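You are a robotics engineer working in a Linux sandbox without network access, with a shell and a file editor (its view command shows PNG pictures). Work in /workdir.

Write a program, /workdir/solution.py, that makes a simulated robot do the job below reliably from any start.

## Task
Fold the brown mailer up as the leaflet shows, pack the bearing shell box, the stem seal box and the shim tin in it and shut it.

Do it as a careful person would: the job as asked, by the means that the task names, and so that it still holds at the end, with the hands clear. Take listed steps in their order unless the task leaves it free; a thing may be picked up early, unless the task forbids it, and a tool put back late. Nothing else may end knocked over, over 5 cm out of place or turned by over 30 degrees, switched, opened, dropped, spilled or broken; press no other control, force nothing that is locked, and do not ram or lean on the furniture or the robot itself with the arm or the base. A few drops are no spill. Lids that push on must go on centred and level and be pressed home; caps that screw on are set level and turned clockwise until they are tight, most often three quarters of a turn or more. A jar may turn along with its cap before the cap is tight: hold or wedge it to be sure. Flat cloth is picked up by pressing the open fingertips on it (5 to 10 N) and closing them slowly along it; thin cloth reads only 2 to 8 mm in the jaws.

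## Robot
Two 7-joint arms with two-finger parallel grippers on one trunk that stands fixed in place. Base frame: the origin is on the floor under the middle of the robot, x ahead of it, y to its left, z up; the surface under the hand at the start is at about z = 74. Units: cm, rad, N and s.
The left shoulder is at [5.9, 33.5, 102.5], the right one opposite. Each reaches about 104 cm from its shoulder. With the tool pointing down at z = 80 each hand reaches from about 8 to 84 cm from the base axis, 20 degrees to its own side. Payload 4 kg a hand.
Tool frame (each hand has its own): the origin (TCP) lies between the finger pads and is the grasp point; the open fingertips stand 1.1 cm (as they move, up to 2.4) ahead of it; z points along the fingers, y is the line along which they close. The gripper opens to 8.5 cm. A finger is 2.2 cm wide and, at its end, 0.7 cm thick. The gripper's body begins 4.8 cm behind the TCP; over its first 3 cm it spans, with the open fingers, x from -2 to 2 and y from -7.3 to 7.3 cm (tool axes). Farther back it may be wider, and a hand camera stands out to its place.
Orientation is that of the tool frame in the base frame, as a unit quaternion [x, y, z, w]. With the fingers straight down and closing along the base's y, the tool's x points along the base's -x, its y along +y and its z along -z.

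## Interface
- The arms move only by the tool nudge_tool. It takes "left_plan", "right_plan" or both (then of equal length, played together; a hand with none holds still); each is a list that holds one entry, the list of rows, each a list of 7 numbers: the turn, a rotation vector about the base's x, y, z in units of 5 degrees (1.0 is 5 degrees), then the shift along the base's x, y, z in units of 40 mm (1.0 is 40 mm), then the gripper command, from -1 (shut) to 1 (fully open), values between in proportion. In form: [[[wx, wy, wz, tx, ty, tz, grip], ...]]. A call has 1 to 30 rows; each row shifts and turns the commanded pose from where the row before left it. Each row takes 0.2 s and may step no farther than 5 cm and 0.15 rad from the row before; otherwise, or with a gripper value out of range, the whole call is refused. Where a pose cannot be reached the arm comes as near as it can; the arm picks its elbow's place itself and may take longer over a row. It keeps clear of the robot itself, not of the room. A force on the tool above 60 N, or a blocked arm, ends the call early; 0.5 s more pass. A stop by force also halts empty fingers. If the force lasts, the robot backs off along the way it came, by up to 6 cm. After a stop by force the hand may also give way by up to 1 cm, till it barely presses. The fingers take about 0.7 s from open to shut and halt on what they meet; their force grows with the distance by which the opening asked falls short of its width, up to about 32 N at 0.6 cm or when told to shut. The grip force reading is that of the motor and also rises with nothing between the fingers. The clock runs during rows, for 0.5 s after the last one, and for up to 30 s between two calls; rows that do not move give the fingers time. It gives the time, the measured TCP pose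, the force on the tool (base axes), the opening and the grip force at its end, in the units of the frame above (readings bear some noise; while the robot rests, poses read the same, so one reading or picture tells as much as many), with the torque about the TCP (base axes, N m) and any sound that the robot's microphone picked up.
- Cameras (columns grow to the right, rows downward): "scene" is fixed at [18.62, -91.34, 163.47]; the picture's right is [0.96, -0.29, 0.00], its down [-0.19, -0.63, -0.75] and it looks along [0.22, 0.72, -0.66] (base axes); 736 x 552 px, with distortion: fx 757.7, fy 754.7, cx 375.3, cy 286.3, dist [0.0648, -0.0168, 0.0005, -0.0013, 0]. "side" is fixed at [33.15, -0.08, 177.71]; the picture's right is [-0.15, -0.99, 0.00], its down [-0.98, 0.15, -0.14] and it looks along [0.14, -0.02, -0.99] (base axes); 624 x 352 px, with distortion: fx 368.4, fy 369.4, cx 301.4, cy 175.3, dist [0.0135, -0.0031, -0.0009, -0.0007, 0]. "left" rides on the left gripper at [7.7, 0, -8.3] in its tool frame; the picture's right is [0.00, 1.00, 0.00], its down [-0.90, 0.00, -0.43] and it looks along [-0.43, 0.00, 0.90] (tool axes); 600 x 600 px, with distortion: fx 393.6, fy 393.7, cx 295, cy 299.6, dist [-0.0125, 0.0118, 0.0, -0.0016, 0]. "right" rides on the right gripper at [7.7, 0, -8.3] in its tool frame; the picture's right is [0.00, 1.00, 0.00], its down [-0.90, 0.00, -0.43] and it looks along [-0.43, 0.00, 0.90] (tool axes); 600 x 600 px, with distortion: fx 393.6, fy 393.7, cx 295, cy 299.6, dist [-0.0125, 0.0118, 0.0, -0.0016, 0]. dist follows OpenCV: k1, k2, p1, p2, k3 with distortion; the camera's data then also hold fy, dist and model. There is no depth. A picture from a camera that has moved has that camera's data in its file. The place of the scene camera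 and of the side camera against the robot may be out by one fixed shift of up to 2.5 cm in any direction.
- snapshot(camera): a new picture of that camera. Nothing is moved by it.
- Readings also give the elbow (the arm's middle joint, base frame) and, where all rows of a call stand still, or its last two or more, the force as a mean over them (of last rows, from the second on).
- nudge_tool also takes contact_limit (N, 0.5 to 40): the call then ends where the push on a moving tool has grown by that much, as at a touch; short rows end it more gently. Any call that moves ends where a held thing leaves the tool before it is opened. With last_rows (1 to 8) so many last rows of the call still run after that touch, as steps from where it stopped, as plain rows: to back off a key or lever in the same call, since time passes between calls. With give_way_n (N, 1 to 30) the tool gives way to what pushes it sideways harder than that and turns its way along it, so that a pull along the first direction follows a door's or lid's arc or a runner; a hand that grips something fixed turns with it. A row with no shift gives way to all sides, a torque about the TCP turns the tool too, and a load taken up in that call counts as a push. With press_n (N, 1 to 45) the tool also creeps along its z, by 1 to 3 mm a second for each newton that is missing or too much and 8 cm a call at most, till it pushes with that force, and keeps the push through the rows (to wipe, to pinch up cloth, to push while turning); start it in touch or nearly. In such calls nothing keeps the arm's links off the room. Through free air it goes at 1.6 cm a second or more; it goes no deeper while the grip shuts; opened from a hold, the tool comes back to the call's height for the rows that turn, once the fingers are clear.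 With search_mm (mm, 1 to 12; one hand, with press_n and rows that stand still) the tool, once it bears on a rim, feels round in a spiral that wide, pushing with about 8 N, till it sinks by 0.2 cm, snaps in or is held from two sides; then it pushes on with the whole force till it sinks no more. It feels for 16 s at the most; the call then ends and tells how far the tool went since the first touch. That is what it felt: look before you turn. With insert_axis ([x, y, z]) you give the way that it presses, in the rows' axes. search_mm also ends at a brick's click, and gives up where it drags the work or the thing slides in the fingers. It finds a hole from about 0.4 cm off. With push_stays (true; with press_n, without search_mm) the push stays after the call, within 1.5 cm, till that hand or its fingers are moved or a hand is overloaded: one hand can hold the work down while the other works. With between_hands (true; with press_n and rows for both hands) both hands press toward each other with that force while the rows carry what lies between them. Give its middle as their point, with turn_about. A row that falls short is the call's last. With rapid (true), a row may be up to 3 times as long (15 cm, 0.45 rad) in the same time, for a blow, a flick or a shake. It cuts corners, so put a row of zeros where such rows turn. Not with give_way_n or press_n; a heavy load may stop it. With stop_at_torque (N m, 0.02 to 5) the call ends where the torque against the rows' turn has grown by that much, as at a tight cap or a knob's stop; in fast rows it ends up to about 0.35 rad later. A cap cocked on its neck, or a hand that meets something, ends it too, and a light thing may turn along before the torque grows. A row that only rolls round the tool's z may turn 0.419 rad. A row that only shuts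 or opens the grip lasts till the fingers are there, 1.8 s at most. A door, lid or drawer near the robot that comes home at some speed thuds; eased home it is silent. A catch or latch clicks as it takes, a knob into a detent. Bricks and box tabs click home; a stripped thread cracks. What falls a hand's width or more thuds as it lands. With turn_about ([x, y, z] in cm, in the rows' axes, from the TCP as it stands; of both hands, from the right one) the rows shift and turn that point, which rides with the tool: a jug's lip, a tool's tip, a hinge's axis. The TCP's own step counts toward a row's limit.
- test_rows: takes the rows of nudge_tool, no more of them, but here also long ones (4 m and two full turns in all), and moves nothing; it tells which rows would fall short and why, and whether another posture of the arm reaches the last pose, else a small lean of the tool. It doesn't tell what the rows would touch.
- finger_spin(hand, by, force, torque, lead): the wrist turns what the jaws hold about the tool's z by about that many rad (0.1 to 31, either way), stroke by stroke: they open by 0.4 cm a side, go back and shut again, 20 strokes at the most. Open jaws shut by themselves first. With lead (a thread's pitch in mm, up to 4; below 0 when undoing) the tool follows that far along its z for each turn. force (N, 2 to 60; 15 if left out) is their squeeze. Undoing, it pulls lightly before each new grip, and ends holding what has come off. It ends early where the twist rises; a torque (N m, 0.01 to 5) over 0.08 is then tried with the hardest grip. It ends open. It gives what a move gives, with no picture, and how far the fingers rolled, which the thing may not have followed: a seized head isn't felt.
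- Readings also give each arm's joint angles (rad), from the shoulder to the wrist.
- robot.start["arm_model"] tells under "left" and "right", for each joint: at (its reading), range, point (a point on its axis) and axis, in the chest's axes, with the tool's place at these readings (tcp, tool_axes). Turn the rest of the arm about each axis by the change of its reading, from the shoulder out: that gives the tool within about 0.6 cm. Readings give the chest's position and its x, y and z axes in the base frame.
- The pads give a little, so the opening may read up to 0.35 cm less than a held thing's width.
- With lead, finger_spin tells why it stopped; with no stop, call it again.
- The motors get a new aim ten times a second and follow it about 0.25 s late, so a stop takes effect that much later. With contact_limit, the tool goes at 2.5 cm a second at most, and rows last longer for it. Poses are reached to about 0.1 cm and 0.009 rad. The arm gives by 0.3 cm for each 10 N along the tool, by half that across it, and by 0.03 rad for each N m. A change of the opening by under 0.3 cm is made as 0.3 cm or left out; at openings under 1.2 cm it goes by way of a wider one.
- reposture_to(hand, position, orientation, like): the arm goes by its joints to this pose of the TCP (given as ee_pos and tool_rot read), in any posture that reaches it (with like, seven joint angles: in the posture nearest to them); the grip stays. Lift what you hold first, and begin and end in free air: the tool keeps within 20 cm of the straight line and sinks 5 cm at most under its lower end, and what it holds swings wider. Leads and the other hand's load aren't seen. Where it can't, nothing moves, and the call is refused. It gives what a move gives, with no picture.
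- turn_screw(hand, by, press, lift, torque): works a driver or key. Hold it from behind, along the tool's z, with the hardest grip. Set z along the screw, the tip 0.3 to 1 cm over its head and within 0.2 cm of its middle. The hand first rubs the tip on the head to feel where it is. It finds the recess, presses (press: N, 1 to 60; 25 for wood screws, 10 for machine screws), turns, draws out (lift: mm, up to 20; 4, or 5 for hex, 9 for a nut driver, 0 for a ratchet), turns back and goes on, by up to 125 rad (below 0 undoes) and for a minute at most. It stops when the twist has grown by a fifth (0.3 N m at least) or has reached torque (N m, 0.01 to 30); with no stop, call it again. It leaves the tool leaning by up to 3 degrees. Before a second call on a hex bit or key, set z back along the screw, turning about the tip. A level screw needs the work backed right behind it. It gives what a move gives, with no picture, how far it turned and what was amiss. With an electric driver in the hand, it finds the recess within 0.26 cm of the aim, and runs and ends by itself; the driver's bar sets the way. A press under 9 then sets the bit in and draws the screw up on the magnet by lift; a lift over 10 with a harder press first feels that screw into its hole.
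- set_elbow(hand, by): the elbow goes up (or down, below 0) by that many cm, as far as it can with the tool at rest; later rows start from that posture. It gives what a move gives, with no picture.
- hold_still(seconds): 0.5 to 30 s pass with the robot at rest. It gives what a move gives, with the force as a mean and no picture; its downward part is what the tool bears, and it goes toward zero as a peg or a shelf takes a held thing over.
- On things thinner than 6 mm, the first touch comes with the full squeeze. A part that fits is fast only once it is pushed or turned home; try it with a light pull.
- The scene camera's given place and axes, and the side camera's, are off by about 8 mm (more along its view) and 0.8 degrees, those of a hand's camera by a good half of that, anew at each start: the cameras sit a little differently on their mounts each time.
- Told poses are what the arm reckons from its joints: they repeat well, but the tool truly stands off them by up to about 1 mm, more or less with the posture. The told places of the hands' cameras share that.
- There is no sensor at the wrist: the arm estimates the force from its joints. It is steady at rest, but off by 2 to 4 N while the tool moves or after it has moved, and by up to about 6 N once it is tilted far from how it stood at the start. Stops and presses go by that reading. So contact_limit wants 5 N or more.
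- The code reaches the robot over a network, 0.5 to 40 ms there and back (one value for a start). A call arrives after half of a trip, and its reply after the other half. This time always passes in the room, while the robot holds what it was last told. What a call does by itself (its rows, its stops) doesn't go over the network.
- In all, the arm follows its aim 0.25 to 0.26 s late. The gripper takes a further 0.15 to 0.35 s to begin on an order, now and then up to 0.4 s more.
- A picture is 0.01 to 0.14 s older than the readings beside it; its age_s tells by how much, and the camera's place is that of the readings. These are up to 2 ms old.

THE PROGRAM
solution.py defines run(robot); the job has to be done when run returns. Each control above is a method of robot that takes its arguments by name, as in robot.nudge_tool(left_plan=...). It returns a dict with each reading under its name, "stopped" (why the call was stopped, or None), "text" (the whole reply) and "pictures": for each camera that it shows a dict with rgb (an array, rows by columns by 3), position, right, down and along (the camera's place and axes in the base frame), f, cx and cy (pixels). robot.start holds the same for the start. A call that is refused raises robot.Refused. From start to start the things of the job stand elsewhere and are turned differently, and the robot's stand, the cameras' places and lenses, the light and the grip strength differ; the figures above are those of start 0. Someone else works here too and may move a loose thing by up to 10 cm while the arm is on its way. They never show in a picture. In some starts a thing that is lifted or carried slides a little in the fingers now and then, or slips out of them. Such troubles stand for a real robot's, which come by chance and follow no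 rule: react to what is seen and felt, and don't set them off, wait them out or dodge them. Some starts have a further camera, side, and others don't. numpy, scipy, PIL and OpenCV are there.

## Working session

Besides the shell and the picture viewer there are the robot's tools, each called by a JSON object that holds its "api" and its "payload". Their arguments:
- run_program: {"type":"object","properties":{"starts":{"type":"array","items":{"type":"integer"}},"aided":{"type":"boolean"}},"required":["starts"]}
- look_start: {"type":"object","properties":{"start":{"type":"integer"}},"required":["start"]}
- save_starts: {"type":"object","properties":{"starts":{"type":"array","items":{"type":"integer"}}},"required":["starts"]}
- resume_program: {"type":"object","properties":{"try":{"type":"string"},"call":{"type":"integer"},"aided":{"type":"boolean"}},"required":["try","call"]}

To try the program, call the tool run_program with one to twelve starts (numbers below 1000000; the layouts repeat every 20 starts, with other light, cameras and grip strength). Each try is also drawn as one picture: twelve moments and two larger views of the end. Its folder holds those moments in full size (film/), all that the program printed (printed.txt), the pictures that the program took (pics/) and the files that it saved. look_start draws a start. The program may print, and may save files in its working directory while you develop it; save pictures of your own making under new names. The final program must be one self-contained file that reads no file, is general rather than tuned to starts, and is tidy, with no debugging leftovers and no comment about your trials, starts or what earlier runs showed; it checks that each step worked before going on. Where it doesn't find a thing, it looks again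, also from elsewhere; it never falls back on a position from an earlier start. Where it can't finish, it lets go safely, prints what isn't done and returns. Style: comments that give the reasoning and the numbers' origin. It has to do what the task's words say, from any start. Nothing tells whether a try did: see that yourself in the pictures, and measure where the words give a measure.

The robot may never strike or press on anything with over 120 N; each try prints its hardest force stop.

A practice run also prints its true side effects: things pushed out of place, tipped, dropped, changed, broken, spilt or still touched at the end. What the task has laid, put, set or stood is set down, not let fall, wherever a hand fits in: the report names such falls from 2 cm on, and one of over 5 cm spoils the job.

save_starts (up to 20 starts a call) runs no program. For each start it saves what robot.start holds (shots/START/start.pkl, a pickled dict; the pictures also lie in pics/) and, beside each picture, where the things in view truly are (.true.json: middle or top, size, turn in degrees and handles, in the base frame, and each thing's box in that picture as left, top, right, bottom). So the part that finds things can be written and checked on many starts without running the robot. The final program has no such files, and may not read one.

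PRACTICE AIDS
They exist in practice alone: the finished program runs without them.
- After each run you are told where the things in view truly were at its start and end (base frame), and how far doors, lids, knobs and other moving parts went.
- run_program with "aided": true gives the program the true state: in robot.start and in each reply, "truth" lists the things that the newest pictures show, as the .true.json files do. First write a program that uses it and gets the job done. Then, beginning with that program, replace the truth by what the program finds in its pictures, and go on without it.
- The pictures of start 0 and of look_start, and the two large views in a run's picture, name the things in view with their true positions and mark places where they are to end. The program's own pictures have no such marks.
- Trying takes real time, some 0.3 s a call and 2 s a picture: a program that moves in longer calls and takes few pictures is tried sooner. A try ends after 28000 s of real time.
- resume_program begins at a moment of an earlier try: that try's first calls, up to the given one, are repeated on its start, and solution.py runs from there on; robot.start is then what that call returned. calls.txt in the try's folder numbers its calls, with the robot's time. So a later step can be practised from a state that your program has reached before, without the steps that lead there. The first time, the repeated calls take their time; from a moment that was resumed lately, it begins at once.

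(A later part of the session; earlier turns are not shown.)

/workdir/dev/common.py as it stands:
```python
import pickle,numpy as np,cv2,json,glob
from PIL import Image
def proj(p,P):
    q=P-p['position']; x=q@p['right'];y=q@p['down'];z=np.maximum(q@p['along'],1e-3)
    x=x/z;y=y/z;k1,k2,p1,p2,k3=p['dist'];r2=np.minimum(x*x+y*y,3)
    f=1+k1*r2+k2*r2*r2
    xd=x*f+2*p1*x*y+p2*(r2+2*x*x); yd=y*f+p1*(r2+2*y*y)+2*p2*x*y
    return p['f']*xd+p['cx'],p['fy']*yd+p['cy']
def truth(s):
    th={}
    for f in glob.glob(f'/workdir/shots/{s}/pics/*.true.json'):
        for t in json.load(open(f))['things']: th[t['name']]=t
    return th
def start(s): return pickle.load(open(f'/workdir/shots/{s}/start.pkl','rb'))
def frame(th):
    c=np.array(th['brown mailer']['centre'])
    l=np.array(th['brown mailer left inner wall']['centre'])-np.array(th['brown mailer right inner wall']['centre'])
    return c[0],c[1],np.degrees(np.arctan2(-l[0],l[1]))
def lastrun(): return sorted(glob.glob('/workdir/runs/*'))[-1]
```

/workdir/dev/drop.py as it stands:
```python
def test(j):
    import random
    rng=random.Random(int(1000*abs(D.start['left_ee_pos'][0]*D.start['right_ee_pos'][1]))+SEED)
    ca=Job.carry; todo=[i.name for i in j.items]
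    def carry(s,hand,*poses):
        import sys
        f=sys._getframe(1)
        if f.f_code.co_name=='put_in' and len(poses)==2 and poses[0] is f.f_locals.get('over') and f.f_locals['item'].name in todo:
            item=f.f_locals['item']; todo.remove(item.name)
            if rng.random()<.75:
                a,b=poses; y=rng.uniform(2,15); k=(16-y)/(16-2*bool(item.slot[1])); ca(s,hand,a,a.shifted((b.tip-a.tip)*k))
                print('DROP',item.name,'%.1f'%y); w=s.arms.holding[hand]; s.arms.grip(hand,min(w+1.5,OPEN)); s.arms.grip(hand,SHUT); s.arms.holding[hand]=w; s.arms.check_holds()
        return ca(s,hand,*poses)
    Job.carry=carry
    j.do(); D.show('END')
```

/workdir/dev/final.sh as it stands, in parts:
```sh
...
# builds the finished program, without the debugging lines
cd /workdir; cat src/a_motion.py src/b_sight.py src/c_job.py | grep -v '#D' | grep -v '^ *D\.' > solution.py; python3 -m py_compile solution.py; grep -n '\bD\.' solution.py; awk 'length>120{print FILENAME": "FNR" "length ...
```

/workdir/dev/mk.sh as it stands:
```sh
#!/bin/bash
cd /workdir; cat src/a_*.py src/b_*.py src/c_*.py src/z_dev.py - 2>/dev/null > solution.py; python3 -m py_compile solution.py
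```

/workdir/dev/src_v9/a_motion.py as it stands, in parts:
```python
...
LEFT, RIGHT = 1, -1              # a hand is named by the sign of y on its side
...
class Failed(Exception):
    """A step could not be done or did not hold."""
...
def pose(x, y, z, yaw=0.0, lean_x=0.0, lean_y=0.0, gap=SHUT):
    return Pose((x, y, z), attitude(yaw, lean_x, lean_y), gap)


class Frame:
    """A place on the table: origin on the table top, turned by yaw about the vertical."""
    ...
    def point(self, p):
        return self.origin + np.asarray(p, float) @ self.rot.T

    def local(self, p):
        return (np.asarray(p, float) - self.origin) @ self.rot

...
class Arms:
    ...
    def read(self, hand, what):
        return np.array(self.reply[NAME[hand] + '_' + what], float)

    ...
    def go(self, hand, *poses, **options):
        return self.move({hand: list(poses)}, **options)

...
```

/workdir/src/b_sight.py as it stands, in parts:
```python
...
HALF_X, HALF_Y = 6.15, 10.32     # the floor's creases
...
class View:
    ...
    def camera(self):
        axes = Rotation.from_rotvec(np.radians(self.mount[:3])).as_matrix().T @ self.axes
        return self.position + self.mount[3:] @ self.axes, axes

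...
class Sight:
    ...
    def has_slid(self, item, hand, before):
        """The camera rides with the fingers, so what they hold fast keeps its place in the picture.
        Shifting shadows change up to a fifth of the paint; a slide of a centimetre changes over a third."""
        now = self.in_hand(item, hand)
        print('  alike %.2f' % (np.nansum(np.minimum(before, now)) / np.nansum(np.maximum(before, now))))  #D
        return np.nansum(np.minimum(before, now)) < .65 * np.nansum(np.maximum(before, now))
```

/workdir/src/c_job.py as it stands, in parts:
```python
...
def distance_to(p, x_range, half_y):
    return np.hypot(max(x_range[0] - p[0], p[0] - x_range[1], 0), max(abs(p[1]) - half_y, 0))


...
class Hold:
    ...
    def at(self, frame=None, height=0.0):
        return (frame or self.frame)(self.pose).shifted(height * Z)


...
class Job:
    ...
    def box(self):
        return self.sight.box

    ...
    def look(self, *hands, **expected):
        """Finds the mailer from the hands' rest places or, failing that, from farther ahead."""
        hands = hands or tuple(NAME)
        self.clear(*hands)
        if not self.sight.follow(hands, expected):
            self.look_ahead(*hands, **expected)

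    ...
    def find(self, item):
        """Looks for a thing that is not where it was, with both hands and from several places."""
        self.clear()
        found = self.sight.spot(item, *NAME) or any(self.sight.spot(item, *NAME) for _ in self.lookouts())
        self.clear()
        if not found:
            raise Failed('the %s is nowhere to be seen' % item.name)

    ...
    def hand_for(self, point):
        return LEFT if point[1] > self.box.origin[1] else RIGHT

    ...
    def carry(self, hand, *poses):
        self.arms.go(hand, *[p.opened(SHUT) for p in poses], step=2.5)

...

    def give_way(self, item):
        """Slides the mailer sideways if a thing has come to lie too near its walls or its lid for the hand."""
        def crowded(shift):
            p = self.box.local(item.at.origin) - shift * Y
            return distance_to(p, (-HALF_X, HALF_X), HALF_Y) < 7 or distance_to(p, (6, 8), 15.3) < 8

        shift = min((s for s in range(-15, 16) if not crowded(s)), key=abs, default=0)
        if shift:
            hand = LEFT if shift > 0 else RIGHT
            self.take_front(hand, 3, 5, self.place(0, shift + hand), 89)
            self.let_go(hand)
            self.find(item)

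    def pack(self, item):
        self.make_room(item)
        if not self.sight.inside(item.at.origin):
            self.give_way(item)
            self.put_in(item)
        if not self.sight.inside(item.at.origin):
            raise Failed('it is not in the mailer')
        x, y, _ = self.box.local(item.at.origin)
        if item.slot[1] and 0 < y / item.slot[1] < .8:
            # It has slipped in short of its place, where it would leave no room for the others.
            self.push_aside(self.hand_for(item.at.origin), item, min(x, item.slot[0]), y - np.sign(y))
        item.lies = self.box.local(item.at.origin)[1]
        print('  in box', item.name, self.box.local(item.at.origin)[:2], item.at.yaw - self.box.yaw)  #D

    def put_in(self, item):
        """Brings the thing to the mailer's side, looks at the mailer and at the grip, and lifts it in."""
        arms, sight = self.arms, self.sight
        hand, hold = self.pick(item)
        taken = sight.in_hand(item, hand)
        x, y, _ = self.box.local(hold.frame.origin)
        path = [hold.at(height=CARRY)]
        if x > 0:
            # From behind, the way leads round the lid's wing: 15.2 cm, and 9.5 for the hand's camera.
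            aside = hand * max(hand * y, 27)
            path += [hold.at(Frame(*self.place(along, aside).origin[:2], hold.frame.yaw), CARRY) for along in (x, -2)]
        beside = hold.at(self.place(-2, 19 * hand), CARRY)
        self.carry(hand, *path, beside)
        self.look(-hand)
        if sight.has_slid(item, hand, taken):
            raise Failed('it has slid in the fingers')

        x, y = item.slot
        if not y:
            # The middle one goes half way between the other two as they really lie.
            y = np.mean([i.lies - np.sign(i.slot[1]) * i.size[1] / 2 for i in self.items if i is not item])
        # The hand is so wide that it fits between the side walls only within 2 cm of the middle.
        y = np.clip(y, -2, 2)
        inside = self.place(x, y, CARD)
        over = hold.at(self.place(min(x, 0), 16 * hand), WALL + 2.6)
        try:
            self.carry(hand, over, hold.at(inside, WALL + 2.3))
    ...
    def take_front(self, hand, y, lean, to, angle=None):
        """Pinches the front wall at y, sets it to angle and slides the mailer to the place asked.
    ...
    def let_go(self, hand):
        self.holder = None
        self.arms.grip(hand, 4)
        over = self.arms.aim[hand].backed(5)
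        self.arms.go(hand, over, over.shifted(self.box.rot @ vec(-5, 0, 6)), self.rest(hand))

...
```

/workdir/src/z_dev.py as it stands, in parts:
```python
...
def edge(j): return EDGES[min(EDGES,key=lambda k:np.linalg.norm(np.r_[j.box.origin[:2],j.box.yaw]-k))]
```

View /workdir/dev/a.png

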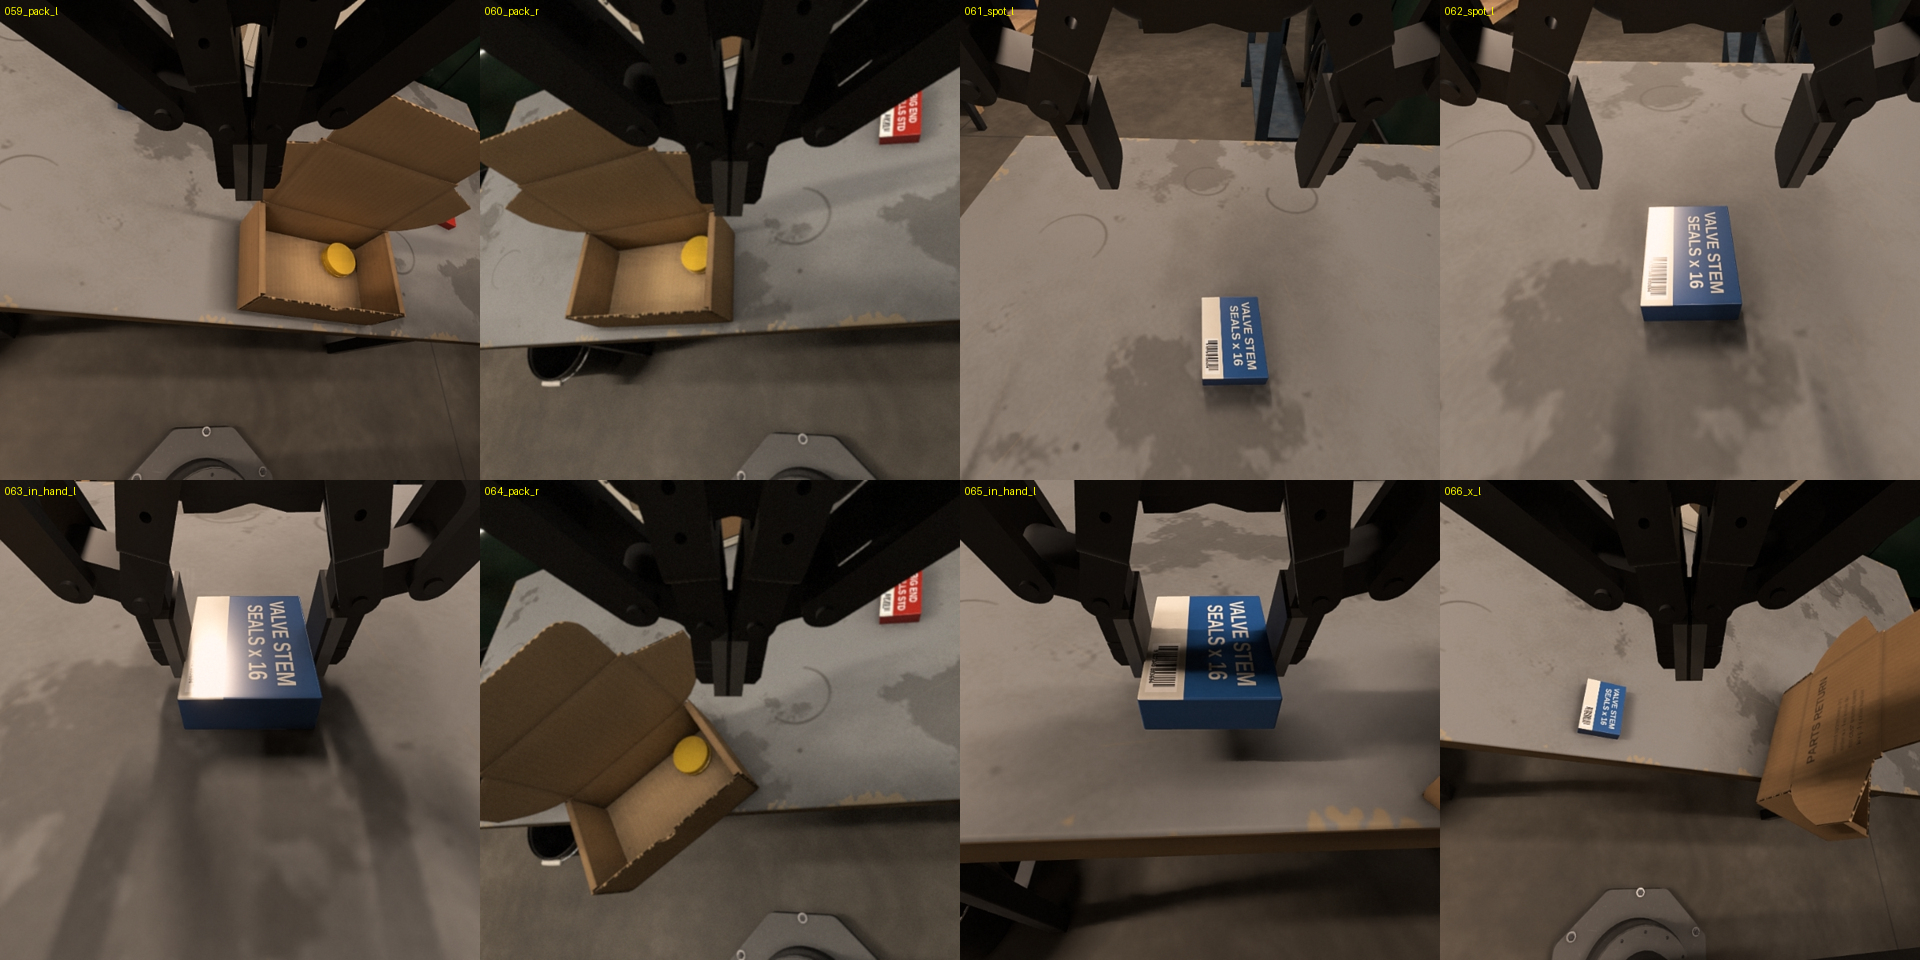

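```bash
cd /workdir && for r in 180 182; do echo "## $r"; awk '/^DROP/{p=1} p' runs/089_start$r/log.txt | grep -v "^  note: .*joints" | cut -c1-150 | head -42; done
```

```text
## 180
DROP shim tin 4.3
  note: heard: thud
While packing the shim tin: the right hand lost what it held.
== 043_x_l c232 t472 [44.   1.9 -1.6] err[ 0.1  0.  -0.5] q0.96 
   045_find_l yellow [45.8 -2.5  0. ] err[-0.   0.1  0. ] z0.3 t0
   047_spot_r yellow [45.7 -3.8  0. ] err[-0.  0.  0.] z0.3 t0
== 048_pack_l c244 t485 [44.   1.9 -1.6] err[ 0.1  0.  -0.6] q0.96 
  in box shim tin [ 1.86 -5.63] 1.6304538316967434
-- packing the stem seal box c244 #14
   050_spot_l blue [ 51.4  41.4 -16.3] err[-0.2 -0.1 -0.3] z-0.1 t0
   051_spot_l blue [ 51.5  41.4 -16.3] err[-0.1 -0.1 -0.3] z-0.1 t0
  picked stem seal box 5.0
== 053_pack_r c256 t506 [44.   1.9 -1.9] err[ 0.1  0.  -0.9] q0.99 
  alike 0.97
DROP stem seal box 12.9
While packing the stem seal box: the left hand lost what it held.
== 055_x_l c265 t516 [44.   1.9 -1.6] err[ 0.1 -0.  -0.5] q0.97 
   057_find_l blue [ 44.9  13.9 178.2] err[ 0.2 -1.5  0.2] z1.6 t90
== 059_take_front_l c276 t532 [43.6 -9.1 -1.3] err[ 0.   0.  -0.2] q1.00 
   060_find_l blue [45.1 17.1 -2.6] err[ 0.4  1.7 -0.6] z1.6 t90
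   062_spot_l blue [ 45.4  15.2 148.8] err[  0.7  -0.2 -29.2] z1.6 t90
   063_spot_l blue [ 43.4  16.5 158.7] err[ -1.3   1.1 -19.3] z1.6 t90
   064_spot_l blue [ 45.4  14.9 145.7] err[  0.7  -0.5 -32.3] z1.6 t90
   065_spot_l blue [43.5 17.  -1.2] err[-1.2  1.6  0.8] z1.6 t90
   066_spot_l blue [ 45.3  15.3 150. ] err[  0.6  -0.1 -28. ] z1.6 t90
   067_spot_l blue [43.3 17.  -1.2] err[-1.4  1.6  0.8] z1.6 t90
   068_spot_l blue [ 45.4  15.3 150. ] err[  0.7  -0.1 -28. ] z1.6 t90
   069_spot_l blue [43.3 17.   0. ] err[-1.4  1.6  2. ] z1.6 t90
While packing the stem seal box: the stem seal box could not be taken.
== 070_x_l c305 t595 [41.1 -9.7 13.3] err[-0.   0.   0.1] q0.92 
   072_find_l blue [45.1 17.2 -1.9] err[0.4 1.8 0.1] z1.6 t90
   074_spot_l blue [ 45.4  15.2 150. ] err[  0.7  -0.2 -28. ] z1.6 t90
   075_spot_l blue [43.1 17.   0. ] err[-1.6  1.6  2. ] z1.6 t90
   076_spot_l blue [ 45.4  15.3 149.4] err[  0.7  -0.1 -28.6] z1.6 t90
   077_spot_l blue [ 43.1  16.5 158.7] err[ -1.6   1.1 -19.3] z1.6 t90
   078_spot_l blue [ 45.4  14.8 145. ] err[  0.7  -0.7 -33. ] z1.6 t90
   079_spot_l blue [42.9 17.   1.2] err[-1.8  1.6  3.2] z1.6 t90
   080_spot_l blue [ 45.4  15.4 150.6] err[  0.7  -0.  -27.4] z1.6 t90
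   081_spot_l blue [45.1 14.5 11.9] err[ 0.4 -0.9 13.9] z1.6 t90
While packing the stem seal box: the stem seal box could not be taken.
== 082_x_l c331 t644 [40.9 -9.7 14.9] err[ 0.1  0.  -0.1] q0.94 
   084_find_l blue [45.  17.1 -5. ] err[ 0.3  1.7 -3. ] z1.6 t90
## 182
DROP shim tin 11.4
While packing the shim tin: the right hand lost what it held.
== 043_x_l c227 t476 [44.7 -8.  -0.4] err[ 0.2  0.  -0.2] q0.98 
   045_find_l yellow [ 45.4 -27.9   0. ] err[0.1 0.  0. ] z-0.0 t180
== 047_take_front_r c238 t490 [44.7 -5.  -0.7] err[ 0.1  0.  -0.4] q1.00 
   048_find_l yellow [ 45.3 -27.8   0. ] err[0.  0.1 0. ] z-0.0 t180
   050_spot_r yellow [ 45.2 -27.9   0. ] err[-0.  0.  0.] z-0.0 t180
   051_spot_r yellow [ 45.  -27.8   0. ] err[-0.3  0.1  0. ] z-0.0 t180
  picked shim tin 5.32
== 053_pack_l c255 t509 [44.8 -4.9 -0.4] err[ 0.2  0.2 -0.1] q0.99 
  alike 0.94
  set [ 0.   0.  -0.1] 5.32
   055_spot_r yellow [ 47.8 -10.6   0. ] err[ 0. -0.  0.] z0.3 t180
== 056_pack_l c266 t525 [44.7 -5.  -0.4] err[ 0.1  0.1 -0.1] q0.99 
  in box shim tin [ 3.1  -5.64] 0.3693683388025277
-- packing the stem seal box c266 #14
   058_spot_l blue [ 68.1  28.2 -53.7] err[0.  0.1 0.3] z-0.1 t0
   059_spot_l blue [ 68.   28.2 -53.7] err[-0.1  0.1  0.3] z-0.1 t0
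  picked stem seal box 5.0
== 061_pack_r c278 t545 [44.7 -5.  -0.8] err[ 0.1  0.1 -0.5] q1.00 
  alike 0.90
DROP stem seal box 7.5
While packing the stem seal box: the left hand lost what it held.
== 063_x_l c287 t556 [44.8 -5.  -0.4] err[ 0.2  0.1 -0.1] q0.99 
   065_find_l blue [46.6  2.4 95. ] err[  0.8   1.1 -85. ] z1.9 t90
  in box stem seal box [1.81 7.36] 95.36693645497594
-- packing the bearing shell box c291 #15
   067_spot_r red [ 50.4 -41.6 -22.5] err[ 0.  -0.1  0.5] z-0.1 t0
   068_spot_r red [ 49.4 -41.3 -22.5] err[ 0.7 -0.2  0.5] z0.1 t0
   069_spot_r red [ 45.5 -40.6 -20.6] err[ 0.  -0.1 -0.6] z-0.1 t0
   070_spot_r red [ 45.5 -40.6 -19.9] err[ 0.  -0.1  0.1] z-0.1 t0
  picked bearing shell box 4.59
== 072_pack_l c306 t572 [44.8 -4.9 -0.3] err[ 0.2  0.2 -0. ] q0.98 
  alike 0.95
DROP bearing shell box 12.9
While packing the bearing shell box: the right hand lost what it held.
== 074_x_l c315 t582 [44.8 -4.9 -0.4] err[ 0.2  0.2 -0.1] q0.99 
   076_find_l red None 
   078_find_l red [ 45.2 -17.8  21.9] err[ 0.8  0.6 19.9] z1.4 t90
== 080_take_front_r c329 t600 [44.9  5.1 -0.9] err[ 0.1  0.1 -0.6] q1.00 
   081_find_l red [ 45.  -19.6   1.9] err[ 0.5 -1.3 -0.1] z1.4 t90
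   083_spot_r red None 
```

```bash
cd /workdir && python3 - <<'E'
import re,glob
import numpy as np
out=[]
for f in sorted(glob.glob('runs/079_*/log.txt')+glob.glob('runs/088_*/log.txt')):
    t=open(f).read()
    g=re.search(r'^plan .*\) \[\s*([-\d.]+)\s+([-\d.]+)',t,re.M); g=np.array([float(g[1]),float(g[2]),0])
    d=[np.array(m.split(),float)-g for m in re.findall(r'^== \d+_pack_. c\d+ t\d+ \[([^\]]*)\]',t,re.M)]
    out.append(np.abs(d).max(0))
print(np.round(out,1).T)
E
cat dev/dry.py | head -60
```

```text
[[0.1 0.7 0.1 0.9 1.1 0.5 0.1 0.2 0.2 1.  0.2 1.4 1.1 0.4 1.  1.  0.3 0.6
  0.3 0.7]
 [0.1 0.3 0.  0.4 0.1 0.3 0.2 0.2 0.3 0.2 0.6 0.2 0.2 0.1 0.2 0.3 0.1 0.3
  0.8 0.1]
 [1.3 0.6 0.7 1.7 1.  2.2 0.5 0.5 0.4 0.4 1.9 1.3 1.  0.6 0.8 0.6 1.9 1.3
  0.4 0.2]]
# kinematic dry run: ideal world, reports reach problems
import sys; sys.path.insert(0,'/workdir/dev')
import common, kin
src=''.join(open('/workdir/src/'+f).read() for f in ('a_motion.py','b_sight.py','c_job.py','z_dev.py')).replace('print(','(lambda *a,**k:0)(')
exec(src)
class Null:
    chunk=30
    def __getattr__(s,n): return lambda *a,**k: True
D=Null()
def who():
    f=sys._getframe(); n=[]
    while f: n.append(f.f_code.co_name); f=f.f_back
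    return '/'.join(x for x in n[::-1] if x in vars(Job) and x not in('do',))
class Fake:
    def __init__(s,st):
        s.start=st; s.r=dict(st); s.r['text']=''; s.r['stopped']=None; s.bad={}; s.arm={h:kin.Arm(h) for h in('left','right')}; s.t=0
    def nudge_tool(s,**k):
        for h in ('left','right'):
            if h+'_plan' not in k: continue
            p=np.array(s.r[h+'_ee_pos'],float); R=Rotation.from_quat(s.r[h+'_tool_rot']).as_matrix()
            for row in k[h+'_plan'][0]:
                row=np.array(row); assert np.linalg.norm(row[3:6])*4<=5.001 and np.radians(np.linalg.norm(row[:3])*5)<=.1501 and abs(row[6])<=1,(who(),row)
                p=p+row[3:6]*4; R=Rotation.from_rotvec(np.radians(row[:3]*5)).as_matrix()@R
                st=stretch(1 if h=='left' else -1,Pose(p+TIP*R[:,2],R))
                if not 27<st<72.5:
                    o=s.bad.get((who(),h),50); s.bad[who(),h]=round(st if abs(st-50)>abs(o-50) else o,1)
            s.r[h+'_ee_pos']=p; s.r[h+'_tool_rot']=Rotation.from_matrix(R).as_quat()
        s.t+=.5+.2*len(k.get('left_plan',k.get('right_plan'))[0])
        s.r['text']='heard: click'; return dict(s.r)
    def hold_still(s,seconds): s.t+=seconds; return dict(s.r)
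    def reposture_to(s,hand,position,orientation,like): s.r[hand+'_ee_pos']=position; s.r[hand+'_tool_rot']=orientation; return dict(s.r)
def gap(s,h):
    f=sys._getframe(1)
    while f:
        if f.f_code.co_name in('pick','carry'): return f.f_locals['hold'].width if 'hold' in f.f_locals else 0
        if f.f_code.co_name=='take': return f.f_locals['width']
        if f.f_code.co_name=='roll_side': return .92
        if f.f_code.co_name=='shut_lid': return s.aim[h].gap
        f=f.f_back
    return .29
CNT=[0]; mv0=Arms.move
def mv(s,*a,**k): CNT[0]+=1; return mv0(s,*a,**k)
Arms.move=mv
Arms.gap=gap; Arms.check_holds=lambda s:0
Arms.read0=Arms.read; Arms.read=lambda s,h,w: vec(0,0,30) if w=='ft_force' else s.read0(h,w)
for n in map(int,sys.argv[1:] or range(20)):
    th=common.truth(n); x,y,a=common.frame(th); r=Fake(common.start(n)); j=Job(r); s=j.sight; s.box=Frame(x,y,a); parks=[]
    for i in j.items: i.at=Frame(*th[i.name]['centre'][:2],th[i.name]['yaw'])
    s.edge=edge(j)
    loc=np.array([s.box.local(c) for c in CELLS])
    s.bare=((CELLS[...,0]>s.edge)&(CELLS[...,0]<s.edge+70)&(abs(CELLS[...,1])<55)&~((abs(loc[...,0])<6.3)&(abs(loc[...,1])<25))&~((abs(loc[...,0]-9)<22)&(abs(loc[...,1])<15.8))).astype('u1')
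    def follow(hands,e):
        s.angles.update(e)
        if who().endswith('front_wall/look') and not e: s.box=Frame(s.box.origin[0]-j.overhang_missing(),s.box.origin[1],s.box.yaw)
        if who().endswith('back_wall/look'): s.box=Frame(s.box.origin[0]-2,s.box.origin[1],s.box.yaw-7*j.back_hand)
        return True
    s.follow=follow; s.gather=s.find_blank=s.in_hand=s.has_slid=lambda *a:None; s.calibrate=s.spot=lambda *a:True
    mr=j.make_room
    def make_room(i):
        b=i.at; mr(i)
```

```bash
cd /workdir && python3 - <<'E'
p='src/c_job.py'; s=open(p).read()
a=s.index("    def give_way(self, item):"); b=s.index("    def pack(self, item):")
s=s[:a]+'''    def give_way(self, item):
        """Has the mailer stand square at its goal, or as far beside it as it must to leave the hand room
        at a thing that has come to lie near its walls or its lid."""
        def crowded(shift):
            p = self.goal.local(item.at.origin) - shift * Y
            return distance_to(p, (-HALF_X, HALF_X), HALF_Y) < 8 or distance_to(p, (6, 8), 15.3) < 9

        shift = min((s for s in range(-16, 17) if not crowded(s)), key=abs, default=0)
        to = Frame(*self.goal.point(shift * Y)[:2], 0)
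        if np.linalg.norm(to.origin - self.box.origin) > 2 or abs(self.box.yaw) > 6:
            hand = LEFT if to.origin[1] > item.at.origin[1] else RIGHT
            self.take_front(hand, 3, 5, to, 89)
            self.let_go(hand)
            self.find(item)
        x, y, _ = self.box.local(item.at.origin)
        if shift and abs(x) < 3.5:
            # It may have tumbled off the wall and stand on its edge. The fingertips, passing 3 cm above
            # the table, miss a thing that lies flat and tip one that stands.
            hand = self.hand_for(item.at.origin)
            sweep = (-4.5, 12), (-4.5, 3), (4, 3), (4, 12)
            self.arms.go(hand, *[self.box(pose(x, abs(y) + out, z, 0, -15), hand) for out, z in sweep], step=1.5)
            self.find(item)

'''+s[b:]
s=s.replace("""            # From behind, the way leads round the lid's wing: 15.2 cm, and 9.5 for the hand's camera.
            aside = hand * max(hand * y, 27)
""","""            # From behind, the way leads round the lid's wing (15.2 cm); a leaning hand's camera juts out 14.
            aside = hand * max(hand * y, 31)
""")
s=s.replace("""        self.carry(hand, *path, beside)
        self.look(-hand)
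        if sight.has_slid(item, hand, taken):
""","""        self.carry(hand, *path, beside)
        before = self.box
        self.look(-hand)
        if np.linalg.norm(self.box.origin - before.origin) > 3 or abs(self.box.yaw - before.yaw) > 6:
            raise Failed('the mailer has been moved')
        if sight.has_slid(item, hand, taken):
""")
open(p,'w').write(s)
E
python3 dev/dry.py | cut -c1-200; cat dev/dry2.py | head -30
```

```text
0 t633 st(0,11) ['h>3', 't 9', 'e 7'] {} 
1 t642 st(0,7) ['h 2', 't>4', 'e>2'] {} 
2 t626 st(-3,-1) ['h 8', 't 12', 'e 0'] {} 
3 t644 st(2,16) ['h 4', 't 12', 'e>2'] {} 
4 t657 st(-1,1) ['h>4', 't>2', 'e 2'] {} 
5 t625 st(-4,1) ['h 22', 't 10', 'e 8'] {} 
6 t622 st(-5,-0) ['h 3', 't 0', 'e 2'] {} 
7 t655 st(2,0) ['h>2', 't 0', 'e>2'] {} 
8 t629 st(-8,0) ['h 3', 't 3', 'e 1'] {} 
9 t632 st(2,-1) ['h>2', 't 4', 'e 0'] {} 
10 t686 st(-1,-11) ['h>7', 't>2', 'e>2'] {} 
11 t639 st(2,-11) ['h 2', 't 1', 'e>2'] {} 
12 t640 st(-4,-1) ['h>4', 't 1', 'e 0'] {} 
13 t625 st(-5,1) ['h 8', 't 1', 'e 5'] {} 
14 t628 st(-0,1) ['h 8', 't 10', 'e>2'] {} 
15 t646 st(2,1) ['h 7', 't 2', 'e>2'] {} 
16 t654 st(2,-14) ['h 16', 't>2', 'e 1'] {} 
17 t642 st(2,3) ['h>4', 't>2', 'e 4'] {} 
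18 t667 st(-5,-21) ['h>2', 't 3', 'e>2'] {} 
19 t626 st(0,-2) ['h 1', 't>2', 'e 10'] {} 
# kinematic dry run: ideal world, reports reach problems
import sys; sys.path.insert(0,'/workdir/dev')
import common, kin
src=''.join(open('/workdir/src/'+f).read() for f in ('a_motion.py','b_sight.py','c_job.py','z_dev.py')).replace('print(','(lambda *a,**k:0)(')
exec(src)
class Null:
    chunk=30
    def __getattr__(s,n): return lambda *a,**k: True
D=Null()
def who():
    f=sys._getframe(); n=[]
    while f: n.append(f.f_code.co_name); f=f.f_back
    return '/'.join(x for x in n[::-1] if x in vars(Job) and x not in('do',))
class Fake:
    def __init__(s,st):
        s.start=st; s.r=dict(st); s.r['text']=''; s.r['stopped']=None; s.bad={}; s.arm={h:kin.Arm(h) for h in('left','right')}; s.t=0
    def nudge_tool(s,**k):
        for h in ('left','right'):
            if h+'_plan' not in k: continue
            p=np.array(s.r[h+'_ee_pos'],float); R=Rotation.from_quat(s.r[h+'_tool_rot']).as_matrix()
            for row in k[h+'_plan'][0]:
                row=np.array(row); assert np.linalg.norm(row[3:6])*4<=5.001 and np.radians(np.linalg.norm(row[:3])*5)<=.1501 and abs(row[6])<=1,(who(),row)
                p=p+row[3:6]*4; R=Rotation.from_rotvec(np.radians(row[:3]*5)).as_matrix()@R
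                st=stretch(1 if h=='left' else -1,Pose(p+TIP*R[:,2],R))
                if not 27<st<72.5:
                    o=s.bad.get((who(),h),50); s.bad[who(),h]=round(st if abs(st-50)>abs(o-50) else o,1)
            s.r[h+'_ee_pos']=p; s.r[h+'_tool_rot']=Rotation.from_matrix(R).as_quat()
        s.t+=.5+.2*len(k.get('left_plan',k.get('right_plan'))[0])
        s.r['text']='heard: click'; return dict(s.r)
    def hold_still(s,seconds): s.t+=seconds; return dict(s.r)
```

```bash
cd /workdir && (python3 dev/dry2.py 0 40 2>&1 | grep -v '{} $' | cut -c1-200 | tail -12); (echo SEED=0; cat dev/drop.py) | dev/mk.sh
```

```text
28 e40 (58,2,-30) 80,-44 71,33 68,-42 st(2,-0) ['h 14', 't>2', 'e 10'] {}
29 e45 (60,-6,-14) 56,-42 86,17 73,-40 st(-3,-2) ['h 6', 't>3', 'e 7'] {}
30 e25 (39,-21,9) 60,-45 62,10 43,-57 st(-3,-5) ['h 7', 't>2', 'e 5'] {}
31 e35 (46,-1,1) 66,-24 68,25 46,-35 st(0,-1) ['h 2', 't 5', 'e 3'] {}
32 e45 (60,-11,-10) 67,-41 87,20 66,-50 st(-4,-8) ['h 2', 't>5', 'e 8'] {}
33 e45 (60,7,-14) 75,-33 89,28 64,-28 st(-4,0) ['h 10', 't>3', 'e 0'] {}
34 e25 (43,-16,13) 67,-37 45,19 55,-46 st(-6,-9) ['h 5', 't>2', 'e 2'] {}
35 e25 (39,8,33) 34,-28 36,39 58,-17 st(2,-29) ['h 4', 't 1', 'e>2'] {}
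36 e30 (44,6,-4) 50,-27 67,35 51,-37 st(-2,0) ['h>2', 't 9', 'e 8'] {}
37 e25 (41,-22,16) 66,-53 53,5 55,-50 st(-4,-12) ['h 11', 't>2', 'e 0'] {}
38 e30 (42,0,12) 65,-22 66,32 52,-36 st(-1,-8) ['h 0', 't 6', 'e 6'] {}
39 e45 (60,-19,-11) 72,-43 89,19 51,-49 st(-3,-13) ['h>2', 't>5', 'e -1'] {}
```

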